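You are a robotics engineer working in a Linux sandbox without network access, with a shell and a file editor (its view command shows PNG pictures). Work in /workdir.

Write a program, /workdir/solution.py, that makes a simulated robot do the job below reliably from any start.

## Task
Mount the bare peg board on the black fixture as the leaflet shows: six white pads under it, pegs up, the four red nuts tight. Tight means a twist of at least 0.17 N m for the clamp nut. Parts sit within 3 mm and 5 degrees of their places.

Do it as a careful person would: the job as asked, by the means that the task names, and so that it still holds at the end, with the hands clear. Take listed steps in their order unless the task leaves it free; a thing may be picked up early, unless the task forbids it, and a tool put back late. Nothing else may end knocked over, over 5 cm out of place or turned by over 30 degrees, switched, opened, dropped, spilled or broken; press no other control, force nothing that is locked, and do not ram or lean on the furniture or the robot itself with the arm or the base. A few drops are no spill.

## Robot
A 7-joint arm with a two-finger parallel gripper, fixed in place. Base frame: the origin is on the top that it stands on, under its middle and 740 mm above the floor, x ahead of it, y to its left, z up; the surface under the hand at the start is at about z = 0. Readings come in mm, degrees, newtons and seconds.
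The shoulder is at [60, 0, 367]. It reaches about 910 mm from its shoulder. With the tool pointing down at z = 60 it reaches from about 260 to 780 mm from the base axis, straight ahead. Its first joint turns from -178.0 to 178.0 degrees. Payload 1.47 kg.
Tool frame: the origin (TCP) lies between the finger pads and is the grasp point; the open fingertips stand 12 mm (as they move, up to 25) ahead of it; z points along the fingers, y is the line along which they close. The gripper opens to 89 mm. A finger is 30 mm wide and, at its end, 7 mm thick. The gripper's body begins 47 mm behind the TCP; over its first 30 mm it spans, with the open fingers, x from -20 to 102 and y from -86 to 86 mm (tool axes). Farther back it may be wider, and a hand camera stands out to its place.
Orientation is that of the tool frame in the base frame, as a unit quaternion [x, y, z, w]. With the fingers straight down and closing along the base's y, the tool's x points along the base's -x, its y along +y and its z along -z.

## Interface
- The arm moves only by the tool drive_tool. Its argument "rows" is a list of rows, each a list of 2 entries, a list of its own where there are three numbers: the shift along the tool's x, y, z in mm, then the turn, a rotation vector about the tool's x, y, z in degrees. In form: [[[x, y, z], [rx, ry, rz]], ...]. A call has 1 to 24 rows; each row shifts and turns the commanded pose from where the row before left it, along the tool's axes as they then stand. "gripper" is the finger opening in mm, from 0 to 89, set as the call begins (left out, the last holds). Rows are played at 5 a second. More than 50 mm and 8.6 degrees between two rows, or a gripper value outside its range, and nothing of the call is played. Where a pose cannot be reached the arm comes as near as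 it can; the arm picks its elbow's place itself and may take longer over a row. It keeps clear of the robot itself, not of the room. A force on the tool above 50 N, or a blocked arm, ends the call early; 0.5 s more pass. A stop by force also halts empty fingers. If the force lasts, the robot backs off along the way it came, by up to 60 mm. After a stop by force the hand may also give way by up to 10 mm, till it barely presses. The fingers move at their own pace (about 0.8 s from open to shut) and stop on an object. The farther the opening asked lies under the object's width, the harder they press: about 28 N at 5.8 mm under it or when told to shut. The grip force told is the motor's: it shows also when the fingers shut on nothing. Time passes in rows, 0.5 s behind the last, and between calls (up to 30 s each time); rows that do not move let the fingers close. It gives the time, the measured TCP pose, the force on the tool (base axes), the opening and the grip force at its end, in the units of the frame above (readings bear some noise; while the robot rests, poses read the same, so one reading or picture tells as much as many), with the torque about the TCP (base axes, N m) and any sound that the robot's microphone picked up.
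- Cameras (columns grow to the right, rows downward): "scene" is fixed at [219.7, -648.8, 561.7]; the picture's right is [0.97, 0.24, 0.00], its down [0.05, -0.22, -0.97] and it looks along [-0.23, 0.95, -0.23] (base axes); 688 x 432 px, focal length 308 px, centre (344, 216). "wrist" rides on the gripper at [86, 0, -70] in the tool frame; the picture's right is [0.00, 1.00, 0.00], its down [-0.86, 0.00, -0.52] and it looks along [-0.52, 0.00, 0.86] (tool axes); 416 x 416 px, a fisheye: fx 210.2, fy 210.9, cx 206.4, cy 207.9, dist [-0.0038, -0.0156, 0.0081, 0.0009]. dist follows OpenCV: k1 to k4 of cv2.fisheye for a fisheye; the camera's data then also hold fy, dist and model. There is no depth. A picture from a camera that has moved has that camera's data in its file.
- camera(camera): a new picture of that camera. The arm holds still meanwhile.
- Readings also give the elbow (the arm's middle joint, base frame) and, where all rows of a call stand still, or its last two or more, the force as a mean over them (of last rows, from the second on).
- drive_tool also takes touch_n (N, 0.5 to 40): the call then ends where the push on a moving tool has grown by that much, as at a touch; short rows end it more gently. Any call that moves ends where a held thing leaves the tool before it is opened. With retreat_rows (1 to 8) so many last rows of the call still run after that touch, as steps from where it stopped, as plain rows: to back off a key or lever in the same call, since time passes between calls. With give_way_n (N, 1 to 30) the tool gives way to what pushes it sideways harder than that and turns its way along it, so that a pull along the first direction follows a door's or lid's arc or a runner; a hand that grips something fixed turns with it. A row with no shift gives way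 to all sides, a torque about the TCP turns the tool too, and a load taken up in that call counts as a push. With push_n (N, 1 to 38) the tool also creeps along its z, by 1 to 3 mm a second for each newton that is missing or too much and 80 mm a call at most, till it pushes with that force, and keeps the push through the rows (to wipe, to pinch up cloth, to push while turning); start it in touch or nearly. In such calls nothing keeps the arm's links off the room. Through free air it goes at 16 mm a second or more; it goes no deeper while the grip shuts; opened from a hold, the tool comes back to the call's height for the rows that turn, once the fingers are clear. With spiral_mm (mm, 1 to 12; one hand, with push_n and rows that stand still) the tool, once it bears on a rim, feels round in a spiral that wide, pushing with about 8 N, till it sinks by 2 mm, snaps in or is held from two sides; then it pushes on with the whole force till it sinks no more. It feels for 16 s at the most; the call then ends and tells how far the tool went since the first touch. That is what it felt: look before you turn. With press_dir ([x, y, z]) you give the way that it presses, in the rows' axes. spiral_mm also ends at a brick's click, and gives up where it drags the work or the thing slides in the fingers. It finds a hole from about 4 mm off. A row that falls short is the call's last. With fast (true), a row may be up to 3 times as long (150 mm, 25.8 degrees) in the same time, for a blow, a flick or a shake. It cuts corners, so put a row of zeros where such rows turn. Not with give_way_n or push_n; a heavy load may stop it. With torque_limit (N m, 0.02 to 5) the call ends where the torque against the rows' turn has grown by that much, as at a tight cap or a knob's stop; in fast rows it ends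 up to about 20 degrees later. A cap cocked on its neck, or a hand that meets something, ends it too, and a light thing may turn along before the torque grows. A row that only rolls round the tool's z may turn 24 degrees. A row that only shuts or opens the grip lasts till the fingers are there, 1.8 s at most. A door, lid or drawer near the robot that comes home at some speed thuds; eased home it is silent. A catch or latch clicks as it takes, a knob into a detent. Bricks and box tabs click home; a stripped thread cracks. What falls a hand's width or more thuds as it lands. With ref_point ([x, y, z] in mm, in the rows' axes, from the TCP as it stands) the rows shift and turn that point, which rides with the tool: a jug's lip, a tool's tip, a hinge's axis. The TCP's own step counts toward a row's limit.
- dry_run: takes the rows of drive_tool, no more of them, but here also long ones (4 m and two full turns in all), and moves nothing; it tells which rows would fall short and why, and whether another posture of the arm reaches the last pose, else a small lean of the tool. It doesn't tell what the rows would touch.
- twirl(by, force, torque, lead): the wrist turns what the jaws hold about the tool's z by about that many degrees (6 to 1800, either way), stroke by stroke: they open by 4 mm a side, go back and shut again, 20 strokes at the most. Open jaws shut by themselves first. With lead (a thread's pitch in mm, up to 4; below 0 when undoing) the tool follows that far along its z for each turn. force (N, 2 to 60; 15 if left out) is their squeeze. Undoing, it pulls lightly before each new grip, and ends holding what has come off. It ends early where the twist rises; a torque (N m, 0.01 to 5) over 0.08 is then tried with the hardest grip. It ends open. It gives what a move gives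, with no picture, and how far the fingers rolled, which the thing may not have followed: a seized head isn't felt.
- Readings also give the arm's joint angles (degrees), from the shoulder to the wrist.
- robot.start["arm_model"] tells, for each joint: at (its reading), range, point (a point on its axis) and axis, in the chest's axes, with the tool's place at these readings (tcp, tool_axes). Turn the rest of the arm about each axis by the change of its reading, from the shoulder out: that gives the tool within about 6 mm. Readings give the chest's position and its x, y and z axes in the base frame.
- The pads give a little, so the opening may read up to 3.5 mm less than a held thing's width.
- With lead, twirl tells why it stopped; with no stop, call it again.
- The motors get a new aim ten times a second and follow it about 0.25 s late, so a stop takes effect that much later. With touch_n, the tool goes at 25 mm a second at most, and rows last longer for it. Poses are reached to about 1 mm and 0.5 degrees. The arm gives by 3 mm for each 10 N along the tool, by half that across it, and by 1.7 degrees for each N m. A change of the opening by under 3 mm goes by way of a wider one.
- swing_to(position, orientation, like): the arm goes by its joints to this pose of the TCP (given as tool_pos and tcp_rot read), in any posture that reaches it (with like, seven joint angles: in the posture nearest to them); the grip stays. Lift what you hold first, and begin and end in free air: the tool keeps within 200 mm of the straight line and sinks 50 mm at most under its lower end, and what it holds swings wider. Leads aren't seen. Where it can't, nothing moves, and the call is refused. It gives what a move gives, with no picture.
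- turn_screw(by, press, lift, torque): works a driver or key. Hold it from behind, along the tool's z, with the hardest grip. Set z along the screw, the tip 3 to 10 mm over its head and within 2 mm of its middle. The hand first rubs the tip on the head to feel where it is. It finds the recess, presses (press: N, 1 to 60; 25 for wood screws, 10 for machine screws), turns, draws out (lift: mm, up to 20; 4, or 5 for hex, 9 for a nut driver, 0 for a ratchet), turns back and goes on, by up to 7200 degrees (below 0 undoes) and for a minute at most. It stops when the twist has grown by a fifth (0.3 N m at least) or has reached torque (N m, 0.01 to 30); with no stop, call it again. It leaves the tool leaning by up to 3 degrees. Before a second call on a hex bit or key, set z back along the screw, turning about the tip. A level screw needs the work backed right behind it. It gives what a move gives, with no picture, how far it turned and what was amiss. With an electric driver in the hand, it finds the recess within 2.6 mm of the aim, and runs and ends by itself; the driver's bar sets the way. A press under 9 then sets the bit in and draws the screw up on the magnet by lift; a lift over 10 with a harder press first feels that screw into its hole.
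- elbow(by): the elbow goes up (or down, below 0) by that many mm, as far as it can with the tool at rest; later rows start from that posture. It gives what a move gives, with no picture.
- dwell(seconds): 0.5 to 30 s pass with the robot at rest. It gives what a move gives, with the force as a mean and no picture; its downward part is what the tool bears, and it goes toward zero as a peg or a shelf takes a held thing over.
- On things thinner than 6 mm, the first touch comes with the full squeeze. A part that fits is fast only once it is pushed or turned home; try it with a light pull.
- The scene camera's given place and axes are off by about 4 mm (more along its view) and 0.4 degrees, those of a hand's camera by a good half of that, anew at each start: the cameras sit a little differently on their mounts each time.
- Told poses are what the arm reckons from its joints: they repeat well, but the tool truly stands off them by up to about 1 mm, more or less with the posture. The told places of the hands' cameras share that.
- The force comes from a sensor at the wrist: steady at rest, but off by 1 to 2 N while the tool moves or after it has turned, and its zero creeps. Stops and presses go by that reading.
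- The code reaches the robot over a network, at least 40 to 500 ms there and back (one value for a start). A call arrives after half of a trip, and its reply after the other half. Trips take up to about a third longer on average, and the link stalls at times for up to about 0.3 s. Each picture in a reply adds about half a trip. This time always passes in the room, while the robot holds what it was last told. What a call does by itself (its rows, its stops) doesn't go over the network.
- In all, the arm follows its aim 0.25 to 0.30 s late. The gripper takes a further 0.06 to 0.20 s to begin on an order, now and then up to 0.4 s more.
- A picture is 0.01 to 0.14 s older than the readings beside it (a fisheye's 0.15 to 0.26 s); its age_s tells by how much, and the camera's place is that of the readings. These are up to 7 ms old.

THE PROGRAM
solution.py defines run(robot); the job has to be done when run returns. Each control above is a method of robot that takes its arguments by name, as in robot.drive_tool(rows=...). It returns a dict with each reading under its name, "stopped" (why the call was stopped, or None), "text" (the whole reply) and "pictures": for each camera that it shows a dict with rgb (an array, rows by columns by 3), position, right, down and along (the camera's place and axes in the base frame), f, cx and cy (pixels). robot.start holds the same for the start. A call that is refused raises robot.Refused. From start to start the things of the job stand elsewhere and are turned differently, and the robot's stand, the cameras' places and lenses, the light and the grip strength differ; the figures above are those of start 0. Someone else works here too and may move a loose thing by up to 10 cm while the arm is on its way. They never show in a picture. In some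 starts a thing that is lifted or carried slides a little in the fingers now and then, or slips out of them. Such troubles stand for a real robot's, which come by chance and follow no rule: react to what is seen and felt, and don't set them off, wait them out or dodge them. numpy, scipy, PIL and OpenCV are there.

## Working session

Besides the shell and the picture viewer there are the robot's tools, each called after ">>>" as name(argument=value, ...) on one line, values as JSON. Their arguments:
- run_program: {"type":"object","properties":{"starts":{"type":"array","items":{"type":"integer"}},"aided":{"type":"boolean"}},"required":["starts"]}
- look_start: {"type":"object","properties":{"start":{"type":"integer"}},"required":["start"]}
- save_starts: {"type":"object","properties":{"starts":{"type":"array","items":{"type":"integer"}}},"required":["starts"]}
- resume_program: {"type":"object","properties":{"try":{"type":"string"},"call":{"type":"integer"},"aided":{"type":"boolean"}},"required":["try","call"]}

Start 0 reads:
time: 0.0
tool_pos: [457.7, -66.6, 340.5]
tcp_rot: [0.0, 1.0, 0.0, -0.001]
ft_force: [0.0, 0.0, 0.0]
moment: [0.0, 0.0, 0.0]
width: 88.8
grip_force: 0.1
joint angles: [-97.7, -52.8, 66.1, 124.6, 46.9, 85.6, 131.4]
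elbow: [137.1, 212.1, 560.9]
chest position: [-0.0, -0.0, 367.0]
chest axes: [[1.0, -0.0004, 0.0], [0.0004, 1.0, 0.0], [0.0, 0.0, 1.0]]
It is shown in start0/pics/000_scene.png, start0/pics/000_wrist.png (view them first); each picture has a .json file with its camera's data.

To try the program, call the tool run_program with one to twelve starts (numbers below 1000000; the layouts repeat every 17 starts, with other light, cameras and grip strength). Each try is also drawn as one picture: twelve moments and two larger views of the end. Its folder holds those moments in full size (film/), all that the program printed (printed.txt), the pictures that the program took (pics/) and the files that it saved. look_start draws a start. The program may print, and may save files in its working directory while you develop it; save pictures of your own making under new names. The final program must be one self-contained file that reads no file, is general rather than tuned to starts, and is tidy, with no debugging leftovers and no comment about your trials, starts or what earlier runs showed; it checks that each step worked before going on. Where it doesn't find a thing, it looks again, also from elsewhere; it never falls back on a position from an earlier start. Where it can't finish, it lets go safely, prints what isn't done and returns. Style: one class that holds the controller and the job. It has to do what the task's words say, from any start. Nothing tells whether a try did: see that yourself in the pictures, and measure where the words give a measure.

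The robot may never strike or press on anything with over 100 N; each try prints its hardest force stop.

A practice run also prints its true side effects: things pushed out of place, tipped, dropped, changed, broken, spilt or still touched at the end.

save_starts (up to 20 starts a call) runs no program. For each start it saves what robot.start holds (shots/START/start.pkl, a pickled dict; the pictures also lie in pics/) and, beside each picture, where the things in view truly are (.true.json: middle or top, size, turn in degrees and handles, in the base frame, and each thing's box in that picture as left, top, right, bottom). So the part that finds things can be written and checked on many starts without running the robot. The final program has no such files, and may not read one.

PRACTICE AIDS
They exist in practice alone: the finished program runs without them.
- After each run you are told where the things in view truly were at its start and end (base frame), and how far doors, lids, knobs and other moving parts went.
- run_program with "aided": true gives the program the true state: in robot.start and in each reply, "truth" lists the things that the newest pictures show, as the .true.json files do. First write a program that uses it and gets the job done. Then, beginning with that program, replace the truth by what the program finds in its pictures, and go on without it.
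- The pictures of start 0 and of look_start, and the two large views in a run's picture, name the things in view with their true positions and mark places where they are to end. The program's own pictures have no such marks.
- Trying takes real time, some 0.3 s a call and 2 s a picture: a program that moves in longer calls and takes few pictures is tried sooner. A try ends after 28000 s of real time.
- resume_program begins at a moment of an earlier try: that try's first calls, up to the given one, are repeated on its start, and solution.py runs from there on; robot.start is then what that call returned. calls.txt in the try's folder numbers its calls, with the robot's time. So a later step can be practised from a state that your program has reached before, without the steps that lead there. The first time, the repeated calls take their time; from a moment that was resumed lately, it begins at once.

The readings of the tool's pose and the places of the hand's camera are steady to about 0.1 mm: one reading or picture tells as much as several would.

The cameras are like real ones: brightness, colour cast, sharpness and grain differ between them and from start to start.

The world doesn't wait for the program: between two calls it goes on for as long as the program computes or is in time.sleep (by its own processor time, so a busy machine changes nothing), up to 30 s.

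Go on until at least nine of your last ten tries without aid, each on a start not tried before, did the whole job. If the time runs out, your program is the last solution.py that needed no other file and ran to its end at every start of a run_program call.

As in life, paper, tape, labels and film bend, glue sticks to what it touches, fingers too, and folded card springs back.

```bash
cd /workdir; ls -laR . | head -50; cat start0/pics/*.json; nproc; free -g; python3 -V
```

```text
.:
total 16
drwxr-xr-x  4 agent agent 4096 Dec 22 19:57 .
drwxr-xr-x 22 root  root  4096 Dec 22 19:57 ..
drwxr-xr-x  2 agent agent 4096 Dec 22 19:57 pics
drwxr-xr-x  3 agent agent 4096 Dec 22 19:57 start0

./pics:
total 8
drwxr-xr-x 2 agent agent 4096 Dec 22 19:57 .
drwxr-xr-x 4 agent agent 4096 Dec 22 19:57 ..

./start0:
total 12
drwxr-xr-x 3 agent agent 4096 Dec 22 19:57 .
drwxr-xr-x 4 agent agent 4096 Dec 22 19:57 ..
drwxr-xr-x 2 agent agent 4096 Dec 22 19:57 pics

./start0/pics:
total 616
drwxr-xr-x 2 agent agent   4096 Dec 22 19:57 .
drwxr-xr-x 3 agent agent   4096 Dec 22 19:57 ..
-rw-r--r-- 1 agent agent    194 Jan  1  1970 000_scene.json
-rw-r--r-- 1 agent agent 340293 Jan  1  1970 000_scene.png
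-rw-r--r-- 1 agent agent    269 Jan  1  1970 000_wrist.json
-rw-r--r-- 1 agent agent 266307 Jan  1  1970 000_wrist.png
{"position": [219.7, -648.8, 561.7], "right": [0.9718, 0.2356, 0.0], "down": [0.053, -0.2187, -0.9743], "along": [-0.2296, 0.9469, -0.2251], "f": 308.4, "cx": 344.0, "cy": 216.0, "age_s": 0.029}{"position": [371.9, -66.8, 411.4], "right": [0.0007, 1.0, 0.0005], "down": [0.8565, -0.0008, 0.5162], "along": [0.5162, 0.0001, -0.8565], "f": 210.2, "cx": 206.4, "cy": 207.9, "fy": 210.9, "dist": [-0.0038, -0.0156, 0.0081, 0.0009], "model": "fisheye", "age_s": 0.241}2
               total        used        free      shared  buff/cache   available
Mem:               3           0           3           0           0           3
Swap:              0           0           0
Python 3.13.15
```

View /workdir/start0/pics/000_scene.png

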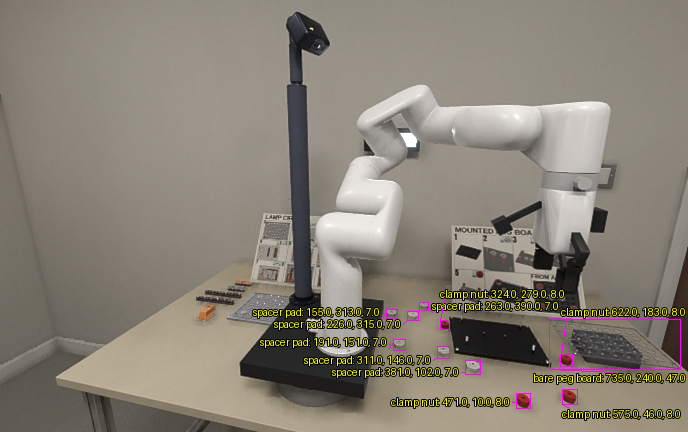

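View /workdir/start0/pics/000_wrist.png

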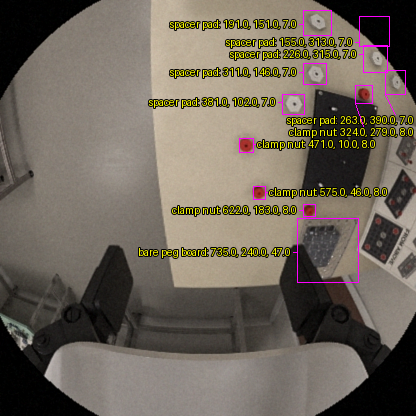

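>>> save_starts(starts=[0,1,2,3,4,5,6,7,8,9,10,11,12,13,14,15,16])

```text
shots/0: start.pkl, pics/000_scene.true.json, pics/000_wrist.true.json
shots/1: start.pkl, pics/000_scene.true.json, pics/000_wrist.true.json
shots/2: start.pkl, pics/000_scene.true.json, pics/000_wrist.true.json
shots/3: start.pkl, pics/000_scene.true.json, pics/000_wrist.true.json
shots/4: start.pkl, pics/000_scene.true.json, pics/000_wrist.true.json
shots/5: start.pkl, pics/000_scene.true.json, pics/000_wrist.true.json
shots/6: start.pkl, pics/000_scene.true.json, pics/000_wrist.true.json
shots/7: start.pkl, pics/000_scene.true.json, pics/000_wrist.true.json
shots/8: start.pkl, pics/000_scene.true.json, pics/000_wrist.true.json
shots/9: start.pkl, pics/000_scene.true.json, pics/000_wrist.true.json
shots/10: start.pkl, pics/000_scene.true.json, pics/000_wrist.true.json
shots/11: start.pkl, pics/000_scene.true.json, pics/000_wrist.true.json
shots/12: start.pkl, pics/000_scene.true.json, pics/000_wrist.true.json
shots/13: start.pkl, pics/000_scene.true.json, pics/000_wrist.true.json
shots/14: start.pkl, pics/000_scene.true.json, pics/000_wrist.true.json
shots/15: start.pkl, pics/000_scene.true.json, pics/000_wrist.true.json
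shots/16: start.pkl, pics/000_scene.true.json, pics/000_wrist.true.json
```

>>> look_start(start=1)

```text
time: 0.0
tool_pos: [320.5, 345.9, 354.8]
tcp_rot: [0.001, 1.0, 0.0, 0.0]
ft_force: [0.0, 0.0, 0.0]
moment: [0.0, 0.0, 0.0]
width: 88.7
grip_force: 0.1
joint angles: [46.6, -8.0, 6.0, 121.0, 0.9, 66.9, -127.7]
elbow: [63.9, 11.8, 664.1]
chest position: [0.0, -0.0, 367.0]
chest axes: [[1.0, -0.0004, 0.0], [0.0004, 1.0, 0.0], [0.0, 0.0, 1.0]]
pictures: runs/002_start1/pics/000_scene.png, runs/002_start1/pics/000_wrist.png
```

```bash
cd /workdir; cat shots/0/pics/000_scene.true.json; echo; cat shots/0/pics/000_wrist.true.json; echo; python3 -c "
import pickle
s=pickle.load(open('shots/0/start.pkl','rb'))
for k,v in s.items():
    if k=='pictures':
        for c,p in v.items(): print(c,{a:(b if a!='rgb' else b.shape) for a,b in p.items()})
    else: print(k,repr(v))
"; ls -R shots/0 runs; pip list 2>/dev/null
```

```text
{"time_s": 0.0, "things": [{"name": "spacer pad", "centre": [263.0, 390.0, 7.0], "size": [31.0, 36.0, 14.0], "yaw": 59.0, "tilt": 0, "foot_top_z": [0.0, 14.0], "box": [419, 302, 428, 310]}, {"name": "spacer pad", "centre": [311.0, 146.0, 7.0], "size": [31.0, 36.0, 14.0], "yaw": 0.0, "tilt": 0, "foot_top_z": [0.0, 14.0], "box": [437, 346, 449, 358]}, {"name": "spacer pad", "centre": [381.0, 102.0, 7.0], "size": [31.0, 36.0, 14.0], "yaw": 65.0, "tilt": 0, "foot_top_z": [0.0, 14.0], "box": [465, 360, 480, 374]}, {"name": "spacer pad", "centre": [155.0, 313.0, 7.0], "size": [31.0, 36.0, 14.0], "yaw": -146.0, "tilt": 0, "foot_top_z": [0.0, 14.0], "box": [386, 309, 397, 318]}, {"name": "spacer pad", "centre": [191.0, 151.0, 7.0], "size": [31.0, 36.0, 14.0], "yaw": 157.0, "tilt": 0, "foot_top_z": [0.0, 14.0], "box": [393, 339, 405, 350]}, {"name": "spacer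 pad", "centre": [226.0, 315.0, 7.0], "size": [31.0, 36.0, 14.0], "yaw": -106.0, "tilt": 0, "foot_top_z": [0.0, 14.0], "box": [407, 311, 418, 320]}, {"name": "bare peg board", "centre": [735.0, 240.0, 47.0], "size": [223.0, 167.0, 7.0], "yaw": 0.0, "tilt": 0, "foot_top_z": [43.0, 50.0], "box": [549, 319, 680, 369]}, {"name": "clamp nut", "centre": [324.0, 279.0, 8.0], "size": [25.0, 25.0, 16.0], "yaw": -112.0, "tilt": 0, "foot_top_z": [0.0, 16.0], "box": [440, 320, 449, 329]}, {"name": "clamp nut", "centre": [471.0, 10.0, 8.0], "size": [25.0, 25.0, 16.0], "yaw": 145.0, "tilt": 0, "foot_top_z": [0.0, 16.0], "box": [516, 393, 530, 408]}, {"name": "clamp nut", "centre": [622.0, 183.0, 8.0], "size": [25.0, 25.0, 16.0], "yaw": 1.0, "tilt": 0, "foot_top_z": [0.0, 16.0], "box": [560, 354, 572, 366]}, {"name": "clamp nut", "centre": [575.0, 46.0, 8.0], "size": [25.0, 25.0, 16.0], "yaw": 15.0, "tilt": 0, "foot_top_z": [0.0, 16.0], "box": [562, 389, 577, 404]}]}
{"time_s": 0.0, "things": [{"name": "spacer pad", "centre": [263.0, 390.0, 7.0], "size": [31.0, 36.0, 14.0], "yaw": 59.0, "tilt": 0, "foot_top_z": [0.0, 14.0], "box": [385, 70, 405, 94]}, {"name": "spacer pad", "centre": [311.0, 146.0, 7.0], "size": [31.0, 36.0, 14.0], "yaw": 0.0, "tilt": 0, "foot_top_z": [0.0, 14.0], "box": [303, 63, 326, 84]}, {"name": "spacer pad", "centre": [381.0, 102.0, 7.0], "size": [31.0, 36.0, 14.0], "yaw": 65.0, "tilt": 0, "foot_top_z": [0.0, 14.0], "box": [282, 94, 304, 114]}, {"name": "spacer pad", "centre": [155.0, 313.0, 7.0], "size": [31.0, 36.0, 14.0], "yaw": -146.0, "tilt": 0, "foot_top_z": [0.0, 14.0], "box": [359, 16, 389, 46]}, {"name": "spacer pad", "centre": [191.0, 151.0, 7.0], "size": [31.0, 36.0, 14.0], "yaw": 157.0, "tilt": 0, "foot_top_z": [0.0, 14.0], "box": [303, 10, 331, 35]},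 {"name": "spacer pad", "centre": [226.0, 315.0, 7.0], "size": [31.0, 36.0, 14.0], "yaw": -106.0, "tilt": 0, "foot_top_z": [0.0, 14.0], "box": [363, 45, 387, 72]}, {"name": "bare peg board", "centre": [735.0, 240.0, 47.0], "size": [223.0, 167.0, 7.0], "yaw": 0.0, "tilt": 0, "foot_top_z": [43.0, 50.0], "box": [297, 218, 358, 282]}, {"name": "clamp nut", "centre": [324.0, 279.0, 8.0], "size": [25.0, 25.0, 16.0], "yaw": -112.0, "tilt": 0, "foot_top_z": [0.0, 16.0], "box": [355, 85, 372, 103]}, {"name": "clamp nut", "centre": [471.0, 10.0, 8.0], "size": [25.0, 25.0, 16.0], "yaw": 145.0, "tilt": 0, "foot_top_z": [0.0, 16.0], "box": [239, 138, 253, 152]}, {"name": "clamp nut", "centre": [622.0, 183.0, 8.0], "size": [25.0, 25.0, 16.0], "yaw": 1.0, "tilt": 0, "foot_top_z": [0.0, 16.0], "box": [303, 204, 315, 216]}, {"name": "clamp nut", "centre": [575.0, 46.0, 8.0], "size": [25.0, 25.0, 16.0], "yaw": 15.0, "tilt": 0, "foot_top_z": [0.0, 16.0], "box": [253, 186, 265, 199]}]}
stopped None
text 'time: 0.0\ntool_pos: [457.7, -66.6, 340.5]\ntcp_rot: [0.0, 1.0, 0.0, -0.001]\nft_force: [0.0, 0.0, 0.0]\nmoment: [0.0, 0.0, 0.0]\nwidth: 88.8\ngrip_force: 0.1\njoint angles: [-97.7, -52.8, 66.1, 124.6, 46.9, 85.6, 131.4]\nelbow: [137.1, 212.1, 560.9]\nchest position: [-0.0, -0.0, 367.0]\nchest axes: [[1.0, -0.0004, 0.0], [0.0004, 1.0, 0.0], [0.0, 0.0, 1.0]]'
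time 0.0
tool_pos [457.7, -66.6, 340.5]
tcp_rot [0.0, 1.0, 0.0, -0.001]
ft_force [0.0, 0.0, 0.0]
moment [0.0, 0.0, 0.0]
width 88.8
grip_force 0.1
joint angles [-97.7, -52.8, 66.1, 124.6, 46.9, 85.6, 131.4]
elbow [137.1, 212.1, 560.9]
chest position [-0.0, -0.0, 367.0]
chest axes [[1.0, -0.0004, 0.0], [0.0004, 1.0, 0.0], [0.0, 0.0, 1.0]]
scene {'position': array([ 219.7, -648.8,  561.7]), 'right': array([0.9718, 0.2356, 0.    ]), 'down': array([ 0.053 , -0.2187, -0.9743]), 'along': array([-0.2296,  0.9469, -0.2251]), 'f': 308.4, 'cx': 344.0, 'cy': 216.0, 'age_s': 0.029, 'rgb': (432, 688, 3)}
wrist {'position': array([371.9, -66.8, 411.4]), 'right': array([7.e-04, 1.e+00, 5.e-04]), 'down': array([ 8.565e-01, -8.000e-04,  5.162e-01]), 'along': array([ 5.162e-01,  1.000e-04, -8.565e-01]), 'f': 210.2, 'cx': 206.4, 'cy': 207.9, 'fy': 210.9, 'dist': array([-0.0038, -0.0156,  0.0081,  0.0009]), 'model': 'fisheye', 'age_s': 0.241, 'rgb': (416, 416, 3)}
arm_model {'at': [-97.66, -52.82, 66.1, 124.57, 46.89, 85.65, 131.39], 'range': [[-175.0, 175.0], [-116.0, 118.0], [-175.0, 175.0], [-3.0, 181.0], [-175.0, 175.0], [-95.0, 178.0], [-175.0, 175.0]], 'point': [[60.0, 0.0, 0.0], [60.0, 0.0, 0.0], [91.1, 231.4, 177.1], [137.0, 212.2, 194.1], [407.9, -9.7, 220.4], [407.9, -9.7, 220.4], [458.0, -66.6, 123.3]], 'axis': [[0.0, 0.0, 1.0], [0.9911, -0.1333, 0.0], [0.1062, 0.7896, 0.6043], [0.4751, 0.4936, -0.7284], [0.659, -0.7481, -0.0771], [0.7503, 0.6611, -0.0009], [-0.0015, 0.0004, -1.0]], 'slides': [False, False, False, False, False, False, False], 'tcp': [457.7, -66.6, -26.5], 'tool_axes': [[-1.0, 0.0001, 0.0015], [0.0001, 1.0, 0.0004], [-0.0015, 0.0004, -1.0]]}
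runs:
002_start1

runs/002_start1:
pics

runs/002_start1/pics:
000_scene.json
000_scene.png
000_wrist.json
000_wrist.png

shots/0:
pics
start.pkl

shots/0/pics:
000_scene.json
000_scene.png
000_scene.true.json
000_wrist.json
000_wrist.png
000_wrist.true.json
```

View /workdir/runs/002_start1/pics/000_scene.png

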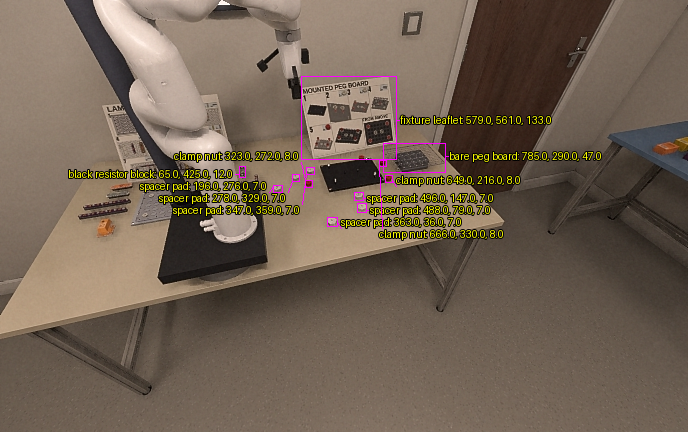

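View /workdir/runs/002_start1/pics/000_wrist.png

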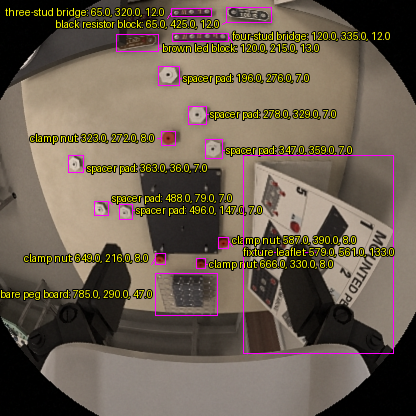

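```bash
cd /workdir; mkdir -p dev; cat > dev/list.py <<'E'
import json,pickle,numpy as np
for s in range(17):
    st=pickle.load(open(f'shots/{s}/start.pkl','rb'))
    T={}
    for c in('scene','wrist'):
        for t in json.load(open(f'shots/{s}/pics/000_{c}.true.json'))['things']:
            T[(t['name'],tuple(t['centre']))]=t
    print('---',s,st['tool_pos'],st['tcp_rot'],st['joint angles'],'scene',st['pictures']['scene']['position'],st['pictures']['scene']['f'], st['chest position'])
    by={}
    for (n,c),t in sorted(T.items()):
        by.setdefault(n,[]).append((int(c[0]),int(c[1]),int(c[2]))+((t['yaw'],t['size']) if n not in('spacer pad','clamp nut') else ()))
    for n,v in by.items():
        if n in('spacer pad','clamp nut','bare peg board','fixture leaflet') or 'fix' in n: print('  ',n,v)
    print('   others',[n for n in by if n not in('spacer pad','clamp nut','bare peg board','fixture leaflet')])
E
python3 dev/list.py
python3 -c "
import pickle,numpy as np,cv2
for c,n in(('scene',3),('wrist',4)):
    ims=[pickle.load(open(f'shots/{s}/start.pkl','rb'))['pictures'][c]['rgb'] for s in range(17)]
    while len(ims)%n: ims.append(ims[0]*0)
    rows=[np.hstack(ims[i:i+n]) for i in range(0,len(ims),n)]
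    cv2.imwrite(f'dev/m_{c}0.png',np.vstack(rows[:3])[...,::-1]);cv2.imwrite(f'dev/m_{c}1.png',np.vstack(rows[3:])[...,::-1])
"
```

```text
--- 0 [457.7, -66.6, 340.5] [0.0, 1.0, 0.0, -0.001] [-97.7, -52.8, 66.1, 124.6, 46.9, 85.6, 131.4] scene [ 219.7 -648.8  561.7] 308.4 [-0.0, -0.0, 367.0]
   bare peg board [(735, 240, 47, 0.0, [223.0, 167.0, 7.0])]
   clamp nut [(324, 279, 8), (471, 10, 8), (575, 46, 8), (622, 183, 8)]
   spacer pad [(155, 313, 7), (191, 151, 7), (226, 315, 7), (263, 390, 7), (311, 146, 7), (381, 102, 7)]
   others []
--- 1 [320.5, 345.9, 354.8] [0.001, 1.0, 0.0, 0.0] [46.6, -8.0, 6.0, 121.0, 0.9, 66.9, -127.7] scene [ 220.2 -649.2  721.2] 284.2 [0.0, -0.0, 367.0]
   bare peg board [(785, 290, 47, 0.0, [223.0, 167.0, 7.0])]
   clamp nut [(323, 272, 8), (587, 390, 8), (649, 216, 8), (666, 330, 8)]
   fixture leaflet [(579, 561, 133, 4.0, [420.0, 193.0, 265.0])]
   spacer pad [(196, 276, 7), (278, 329, 7), (347, 359, 7), (363, 36, 7), (488, 79, 7), (496, 147, 7)]
   others ['black resistor block', 'brown led block', 'four-stud bridge', 'three-stud bridge']
--- 2 [415.0, 53.0, 329.7] [0.001, 1.0, 0.0, 0.0] [83.7, -50.8, -58.7, 134.6, -42.1, 80.9, -134.2] scene [ 50.5 499.3 561.1] 253.2 [-0.0, 0.1, 366.9]
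   bare peg board [(685, 290, 47, 0.0, [223.0, 167.0, 7.0])]
   clamp nut [(90, 302, 8), (278, 372, 8), (577, 320, 8), (587, 251, 8)]
   spacer pad [(138, 460, 7), (209, 322, 7), (275, 217, 7), (286, 156, 7), (325, 61, 7), (500, 163, 7)]
   others []
--- 3 [320.4, 372.6, 282.4] [0.0, 1.0, -0.001, 0.0] [49.3, 0.1, 5.8, 124.5, 0.0, 55.5, -125.0] scene [ 399.7 -498.8  561.6] 292.5 [-0.1, 0.2, 367.0]
   bare peg board [(685, 290, 47, 0.0, [223.0, 167.0, 7.0])]
   clamp nut [(185, 222, 8), (338, 174, 8), (544, 278, 8), (604, 314, 8)]
   fixture leaflet [(550, 540, 133, -1.0, [420.0, 193.0, 265.0])]
   spacer pad [(123, 230, 7), (245, 177, 7), (253, 422, 7), (255, 365, 7), (262, 274, 7), (424, 140, 7)]
   others ['brown led block', 'four-stud bridge']
--- 4 [117.0, -465.2, 304.9] [0.0, 1.0, 0.0, 0.0] [-82.0, 1.1, -1.0, 119.4, 0.0, 59.5, 97.0] scene [ 399.6 -499.7  721. ] 337.9 [-0.0, -0.1, 366.9]
   bare peg board [(240, -685, 47, -90.0, [223.0, 167.0, 7.0])]
   clamp nut [(55, -459, 8), (232, -193, 8), (319, -202, 8), (375, -174, 8)]
   spacer pad [(55, -195, 7), (77, -292, 7), (142, -170, 7), (361, -316, 7), (363, -496, 7), (363, -120, 7)]
   others []
--- 5 [359.5, 140.0, 345.5] [0.0, 1.0, 0.0, -0.002] [56.7, -31.8, -26.9, 139.8, -14.5, 69.8, -141.5] scene [220.3 499.2 561.1] 278.1 [-0.1, -0.0, 367.0]
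   bare peg board [(685, 290, 47, 0.0, [223.0, 167.0, 7.0])]
   clamp nut [(308, 419, 8), (425, 398, 8), (571, 309, 8), (610, 431, 8)]
   spacer pad [(166, 247, 7), (239, 376, 7), (240, 226, 7), (242, 143, 7), (346, 168, 7), (481, 112, 7)]
   others []
--- 6 [434.5, 58.1, 334.5] [0.0, 1.0, -0.001, 0.0] [85.5, -45.4, -61.1, 130.8, -39.6, 78.6, -137.0] scene [ 50.5 499.1 561.5] 292.6 [0.1, 0.1, 367.0]
   bare peg board [(654, -315, 47, -45.0, [223.0, 167.0, 7.0])]
   clamp nut [(371, -254, 8), (520, -9, 8), (560, -222, 8), (608, -76, 8)]
   fixture leaflet [(675, 69, 133, -45.0, [420.0, 193.0, 265.0])]
   spacer pad [(228, 136, 7), (259, -140, 7), (266, 13, 7), (323, -188, 7), (354, 74, 7), (370, -9, 7)]
   others ['black resistor block', 'brown led block', 'four-stud bridge', 'three-stud bridge']
--- 7 [457.6, 70.1, 278.9] [0.001, 1.0, 0.0, 0.0] [87.5, -31.7, -70.8, 133.3, -33.9, 62.7, -143.1] scene [ 50.5 499.1 561.3] 326.8 [0.0, -0.2, 367.1]
   bare peg board [(835, 240, 47, 0.0, [223.0, 167.0, 7.0])]
   clamp nut [(482, 96, 8), (690, 135, 8), (708, 202, 8), (723, 323, 8)]
   spacer pad [(325, 282, 7), (325, 338, 7), (340, 209, 7), (415, 35, 7), (467, 358, 7), (594, 68, 7)]
   others ['brown led block', 'four-stud bridge', 'three-stud bridge']
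--- 8 [85.0, 473.2, 332.1] [0.001, 1.0, 0.001, 0.0] [81.6, 0.6, 5.4, 115.4, 0.0, 63.9, -92.9] scene [219.9 500.  720.3] 247.2 [-0.1, -0.1, 366.9]
   bare peg board [(685, 290, 47, 0.0, [223.0, 167.0, 7.0])]
   clamp nut [(174, 393, 8), (384, 173, 8), (522, 400, 8), (621, 360, 8)]
   spacer pad [(93, 262, 7), (116, 393, 7), (155, 466, 7), (384, 114, 7), (452, 166, 7), (468, 430, 7)]
   others ['black resistor block', 'brown led block', 'four-stud bridge', 'three-stud bridge', 'yellow lamp block']
--- 9 [460.7, -46.1, 302.8] [0.0, 1.0, 0.0, 0.0] [-93.4, -50.7, 70.4, 129.1, 48.0, 78.6, 134.9] scene [400.1 499.3 720.9] 332.6 [-0.1, -0.1, 367.1]
   bare peg board [(685, 290, 47, 0.0, [223.0, 167.0, 7.0])]
   clamp nut [(190, 252, 8), (273, 318, 8), (459, 391, 8), (489, 441, 8)]
   spacer pad [(74, 253, 7), (185, 39, 7), (247, 400, 7), (296, 151, 7), (393, 160, 7), (481, 126, 7)]
   others []
--- 10 [524.5, -103.5, 259.6] [-0.001, 1.0, -0.001, 0.001] [63.4, 49.1, -91.5, 118.0, 52.2, 73.0, 130.5] scene [220.3 499.3 721.1] 293.1 [-0.2, 0.2, 367.0]
   bare peg board [(835, 240, 47, 0.0, [223.0, 167.0, 7.0])]
   clamp nut [(411, 325, 8), (692, 326, 8), (726, 156, 8), (793, 360, 8)]
   spacer pad [(296, 431, 7), (345, 253, 7), (351, 343, 7), (514, 369, 7), (516, 103, 7), (577, 134, 7)]
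   others []
--- 11 [213.0, 401.0, 296.1] [0.0, 1.0, 0.0, 0.0] [63.5, -5.7, 5.5, 128.5, 0.7, 57.1, -111.4] scene [  50.5 -649.1  561.3] 297.0 [0.2, -0.0, 367.0]
   bare peg board [(785, 290, 47, 0.0, [223.0, 167.0, 7.0])]
   clamp nut [(257, 297, 8), (428, 421, 8), (513, 432, 8), (675, 324, 8)]
   spacer pad [(285, 356, 7), (369, 177, 7), (370, 270, 7), (409, 89, 7), (535, 110, 7), (632, 168, 7)]
   others ['black resistor block', 'brown led block', 'four-stud bridge', 'three-stud bridge', 'yellow lamp block']
--- 12 [457.6, 70.6, 330.1] [0.001, 1.0, 0.0, 0.0] [90.3, -40.4, -66.2, 127.2, -37.8, 75.4, -138.5] scene [ 399.9 -648.8  561.8] 279.3 [0.1, -0.1, 366.9]
   bare peg board [(785, 240, 47, 0.0, [223.0, 167.0, 7.0])]
   clamp nut [(371, 169, 8), (466, 58, 8), (530, 350, 8), (647, 233, 8)]
   spacer pad [(302, 281, 7), (302, 341, 7), (320, 85, 7), (383, -54, 7), (464, 120, 7), (643, 113, 7)]
   others []
--- 13 [303.9, 226.9, 284.1] [0.0, 1.0, 0.001, 0.0] [43.5, -24.0, -0.5, 147.6, -0.2, 56.4, -136.9] scene [  50.5 -499.4  721.1] 325.7 [-0.1, -0.0, 367.0]
   bare peg board [(216, -194, 47, -135.0, [223.0, 167.0, 7.0])]
   clamp nut [(173, -274, 8), (252, -275, 8), (357, -171, 8), (587, 133, 8)]
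   spacer pad [(237, 15, 7), (292, 125, 7), (335, 199, 7), (444, -132, 7), (457, 273, 7), (526, 154, 7)]
   others ['brown led block']
--- 14 [406.6, 109.2, 358.3] [0.0, 1.0, -0.002, -0.002] [72.2, -32.5, -45.3, 132.0, -23.5, 73.8, -141.2] scene [ 220.3 -649.1  561.3] 309.1 [0.0, 0.1, 367.0]
   bare peg board [(689, -279, 47, -45.0, [223.0, 167.0, 7.0])]
   clamp nut [(340, -111, 8), (348, -47, 8), (525, 36, 8), (778, -178, 8)]
   fixture leaflet [(710, 79, 133, -44.0, [420.0, 193.0, 265.0])]
   spacer pad [(227, -60, 7), (311, -4, 7), (329, 186, 7), (388, -163, 7), (428, 147, 7), (569, -9, 7)]
   others ['black resistor block', 'brown led block', 'four-stud bridge', 'three-stud bridge']
--- 15 [456.0, 278.0, 312.8] [0.0, 1.0, 0.0, 0.0] [24.7, 3.6, 10.6, 115.2, -0.7, 61.3, -144.3] scene [  50.2 -649.   561.2] 285.0 [0.0, -0.0, 366.9]
   bare peg board [(785, 240, 47, 0.0, [223.0, 167.0, 7.0])]
   clamp nut [(280, 207, 8), (422, 135, 8), (554, 117, 8), (577, 361, 8)]
   fixture leaflet [(572, 499, 133, 1.0, [420.0, 193.0, 265.0])]
   spacer pad [(275, 393, 7), (283, 260, 7), (364, 279, 7), (380, 70, 7), (381, -2, 7), (479, 101, 7)]
   others []
--- 16 [363.5, 116.0, 276.4] [0.001, 1.0, -0.001, 0.0] [70.6, -36.3, -46.1, 148.4, -29.0, 61.9, -134.6] scene [220.  499.5 720.9] 259.0 [-0.1, -0.0, 367.0]
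   bare peg board [(685, 290, 47, 0.0, [223.0, 167.0, 7.0])]
   clamp nut [(161, 350, 8), (211, 355, 8), (288, 407, 8), (476, 164, 8)]
   spacer pad [(158, 518, 7), (173, 83, 7), (203, 237, 7), (275, 41, 7), (401, 145, 7), (408, 413, 7)]
   others ['brown led block']
```

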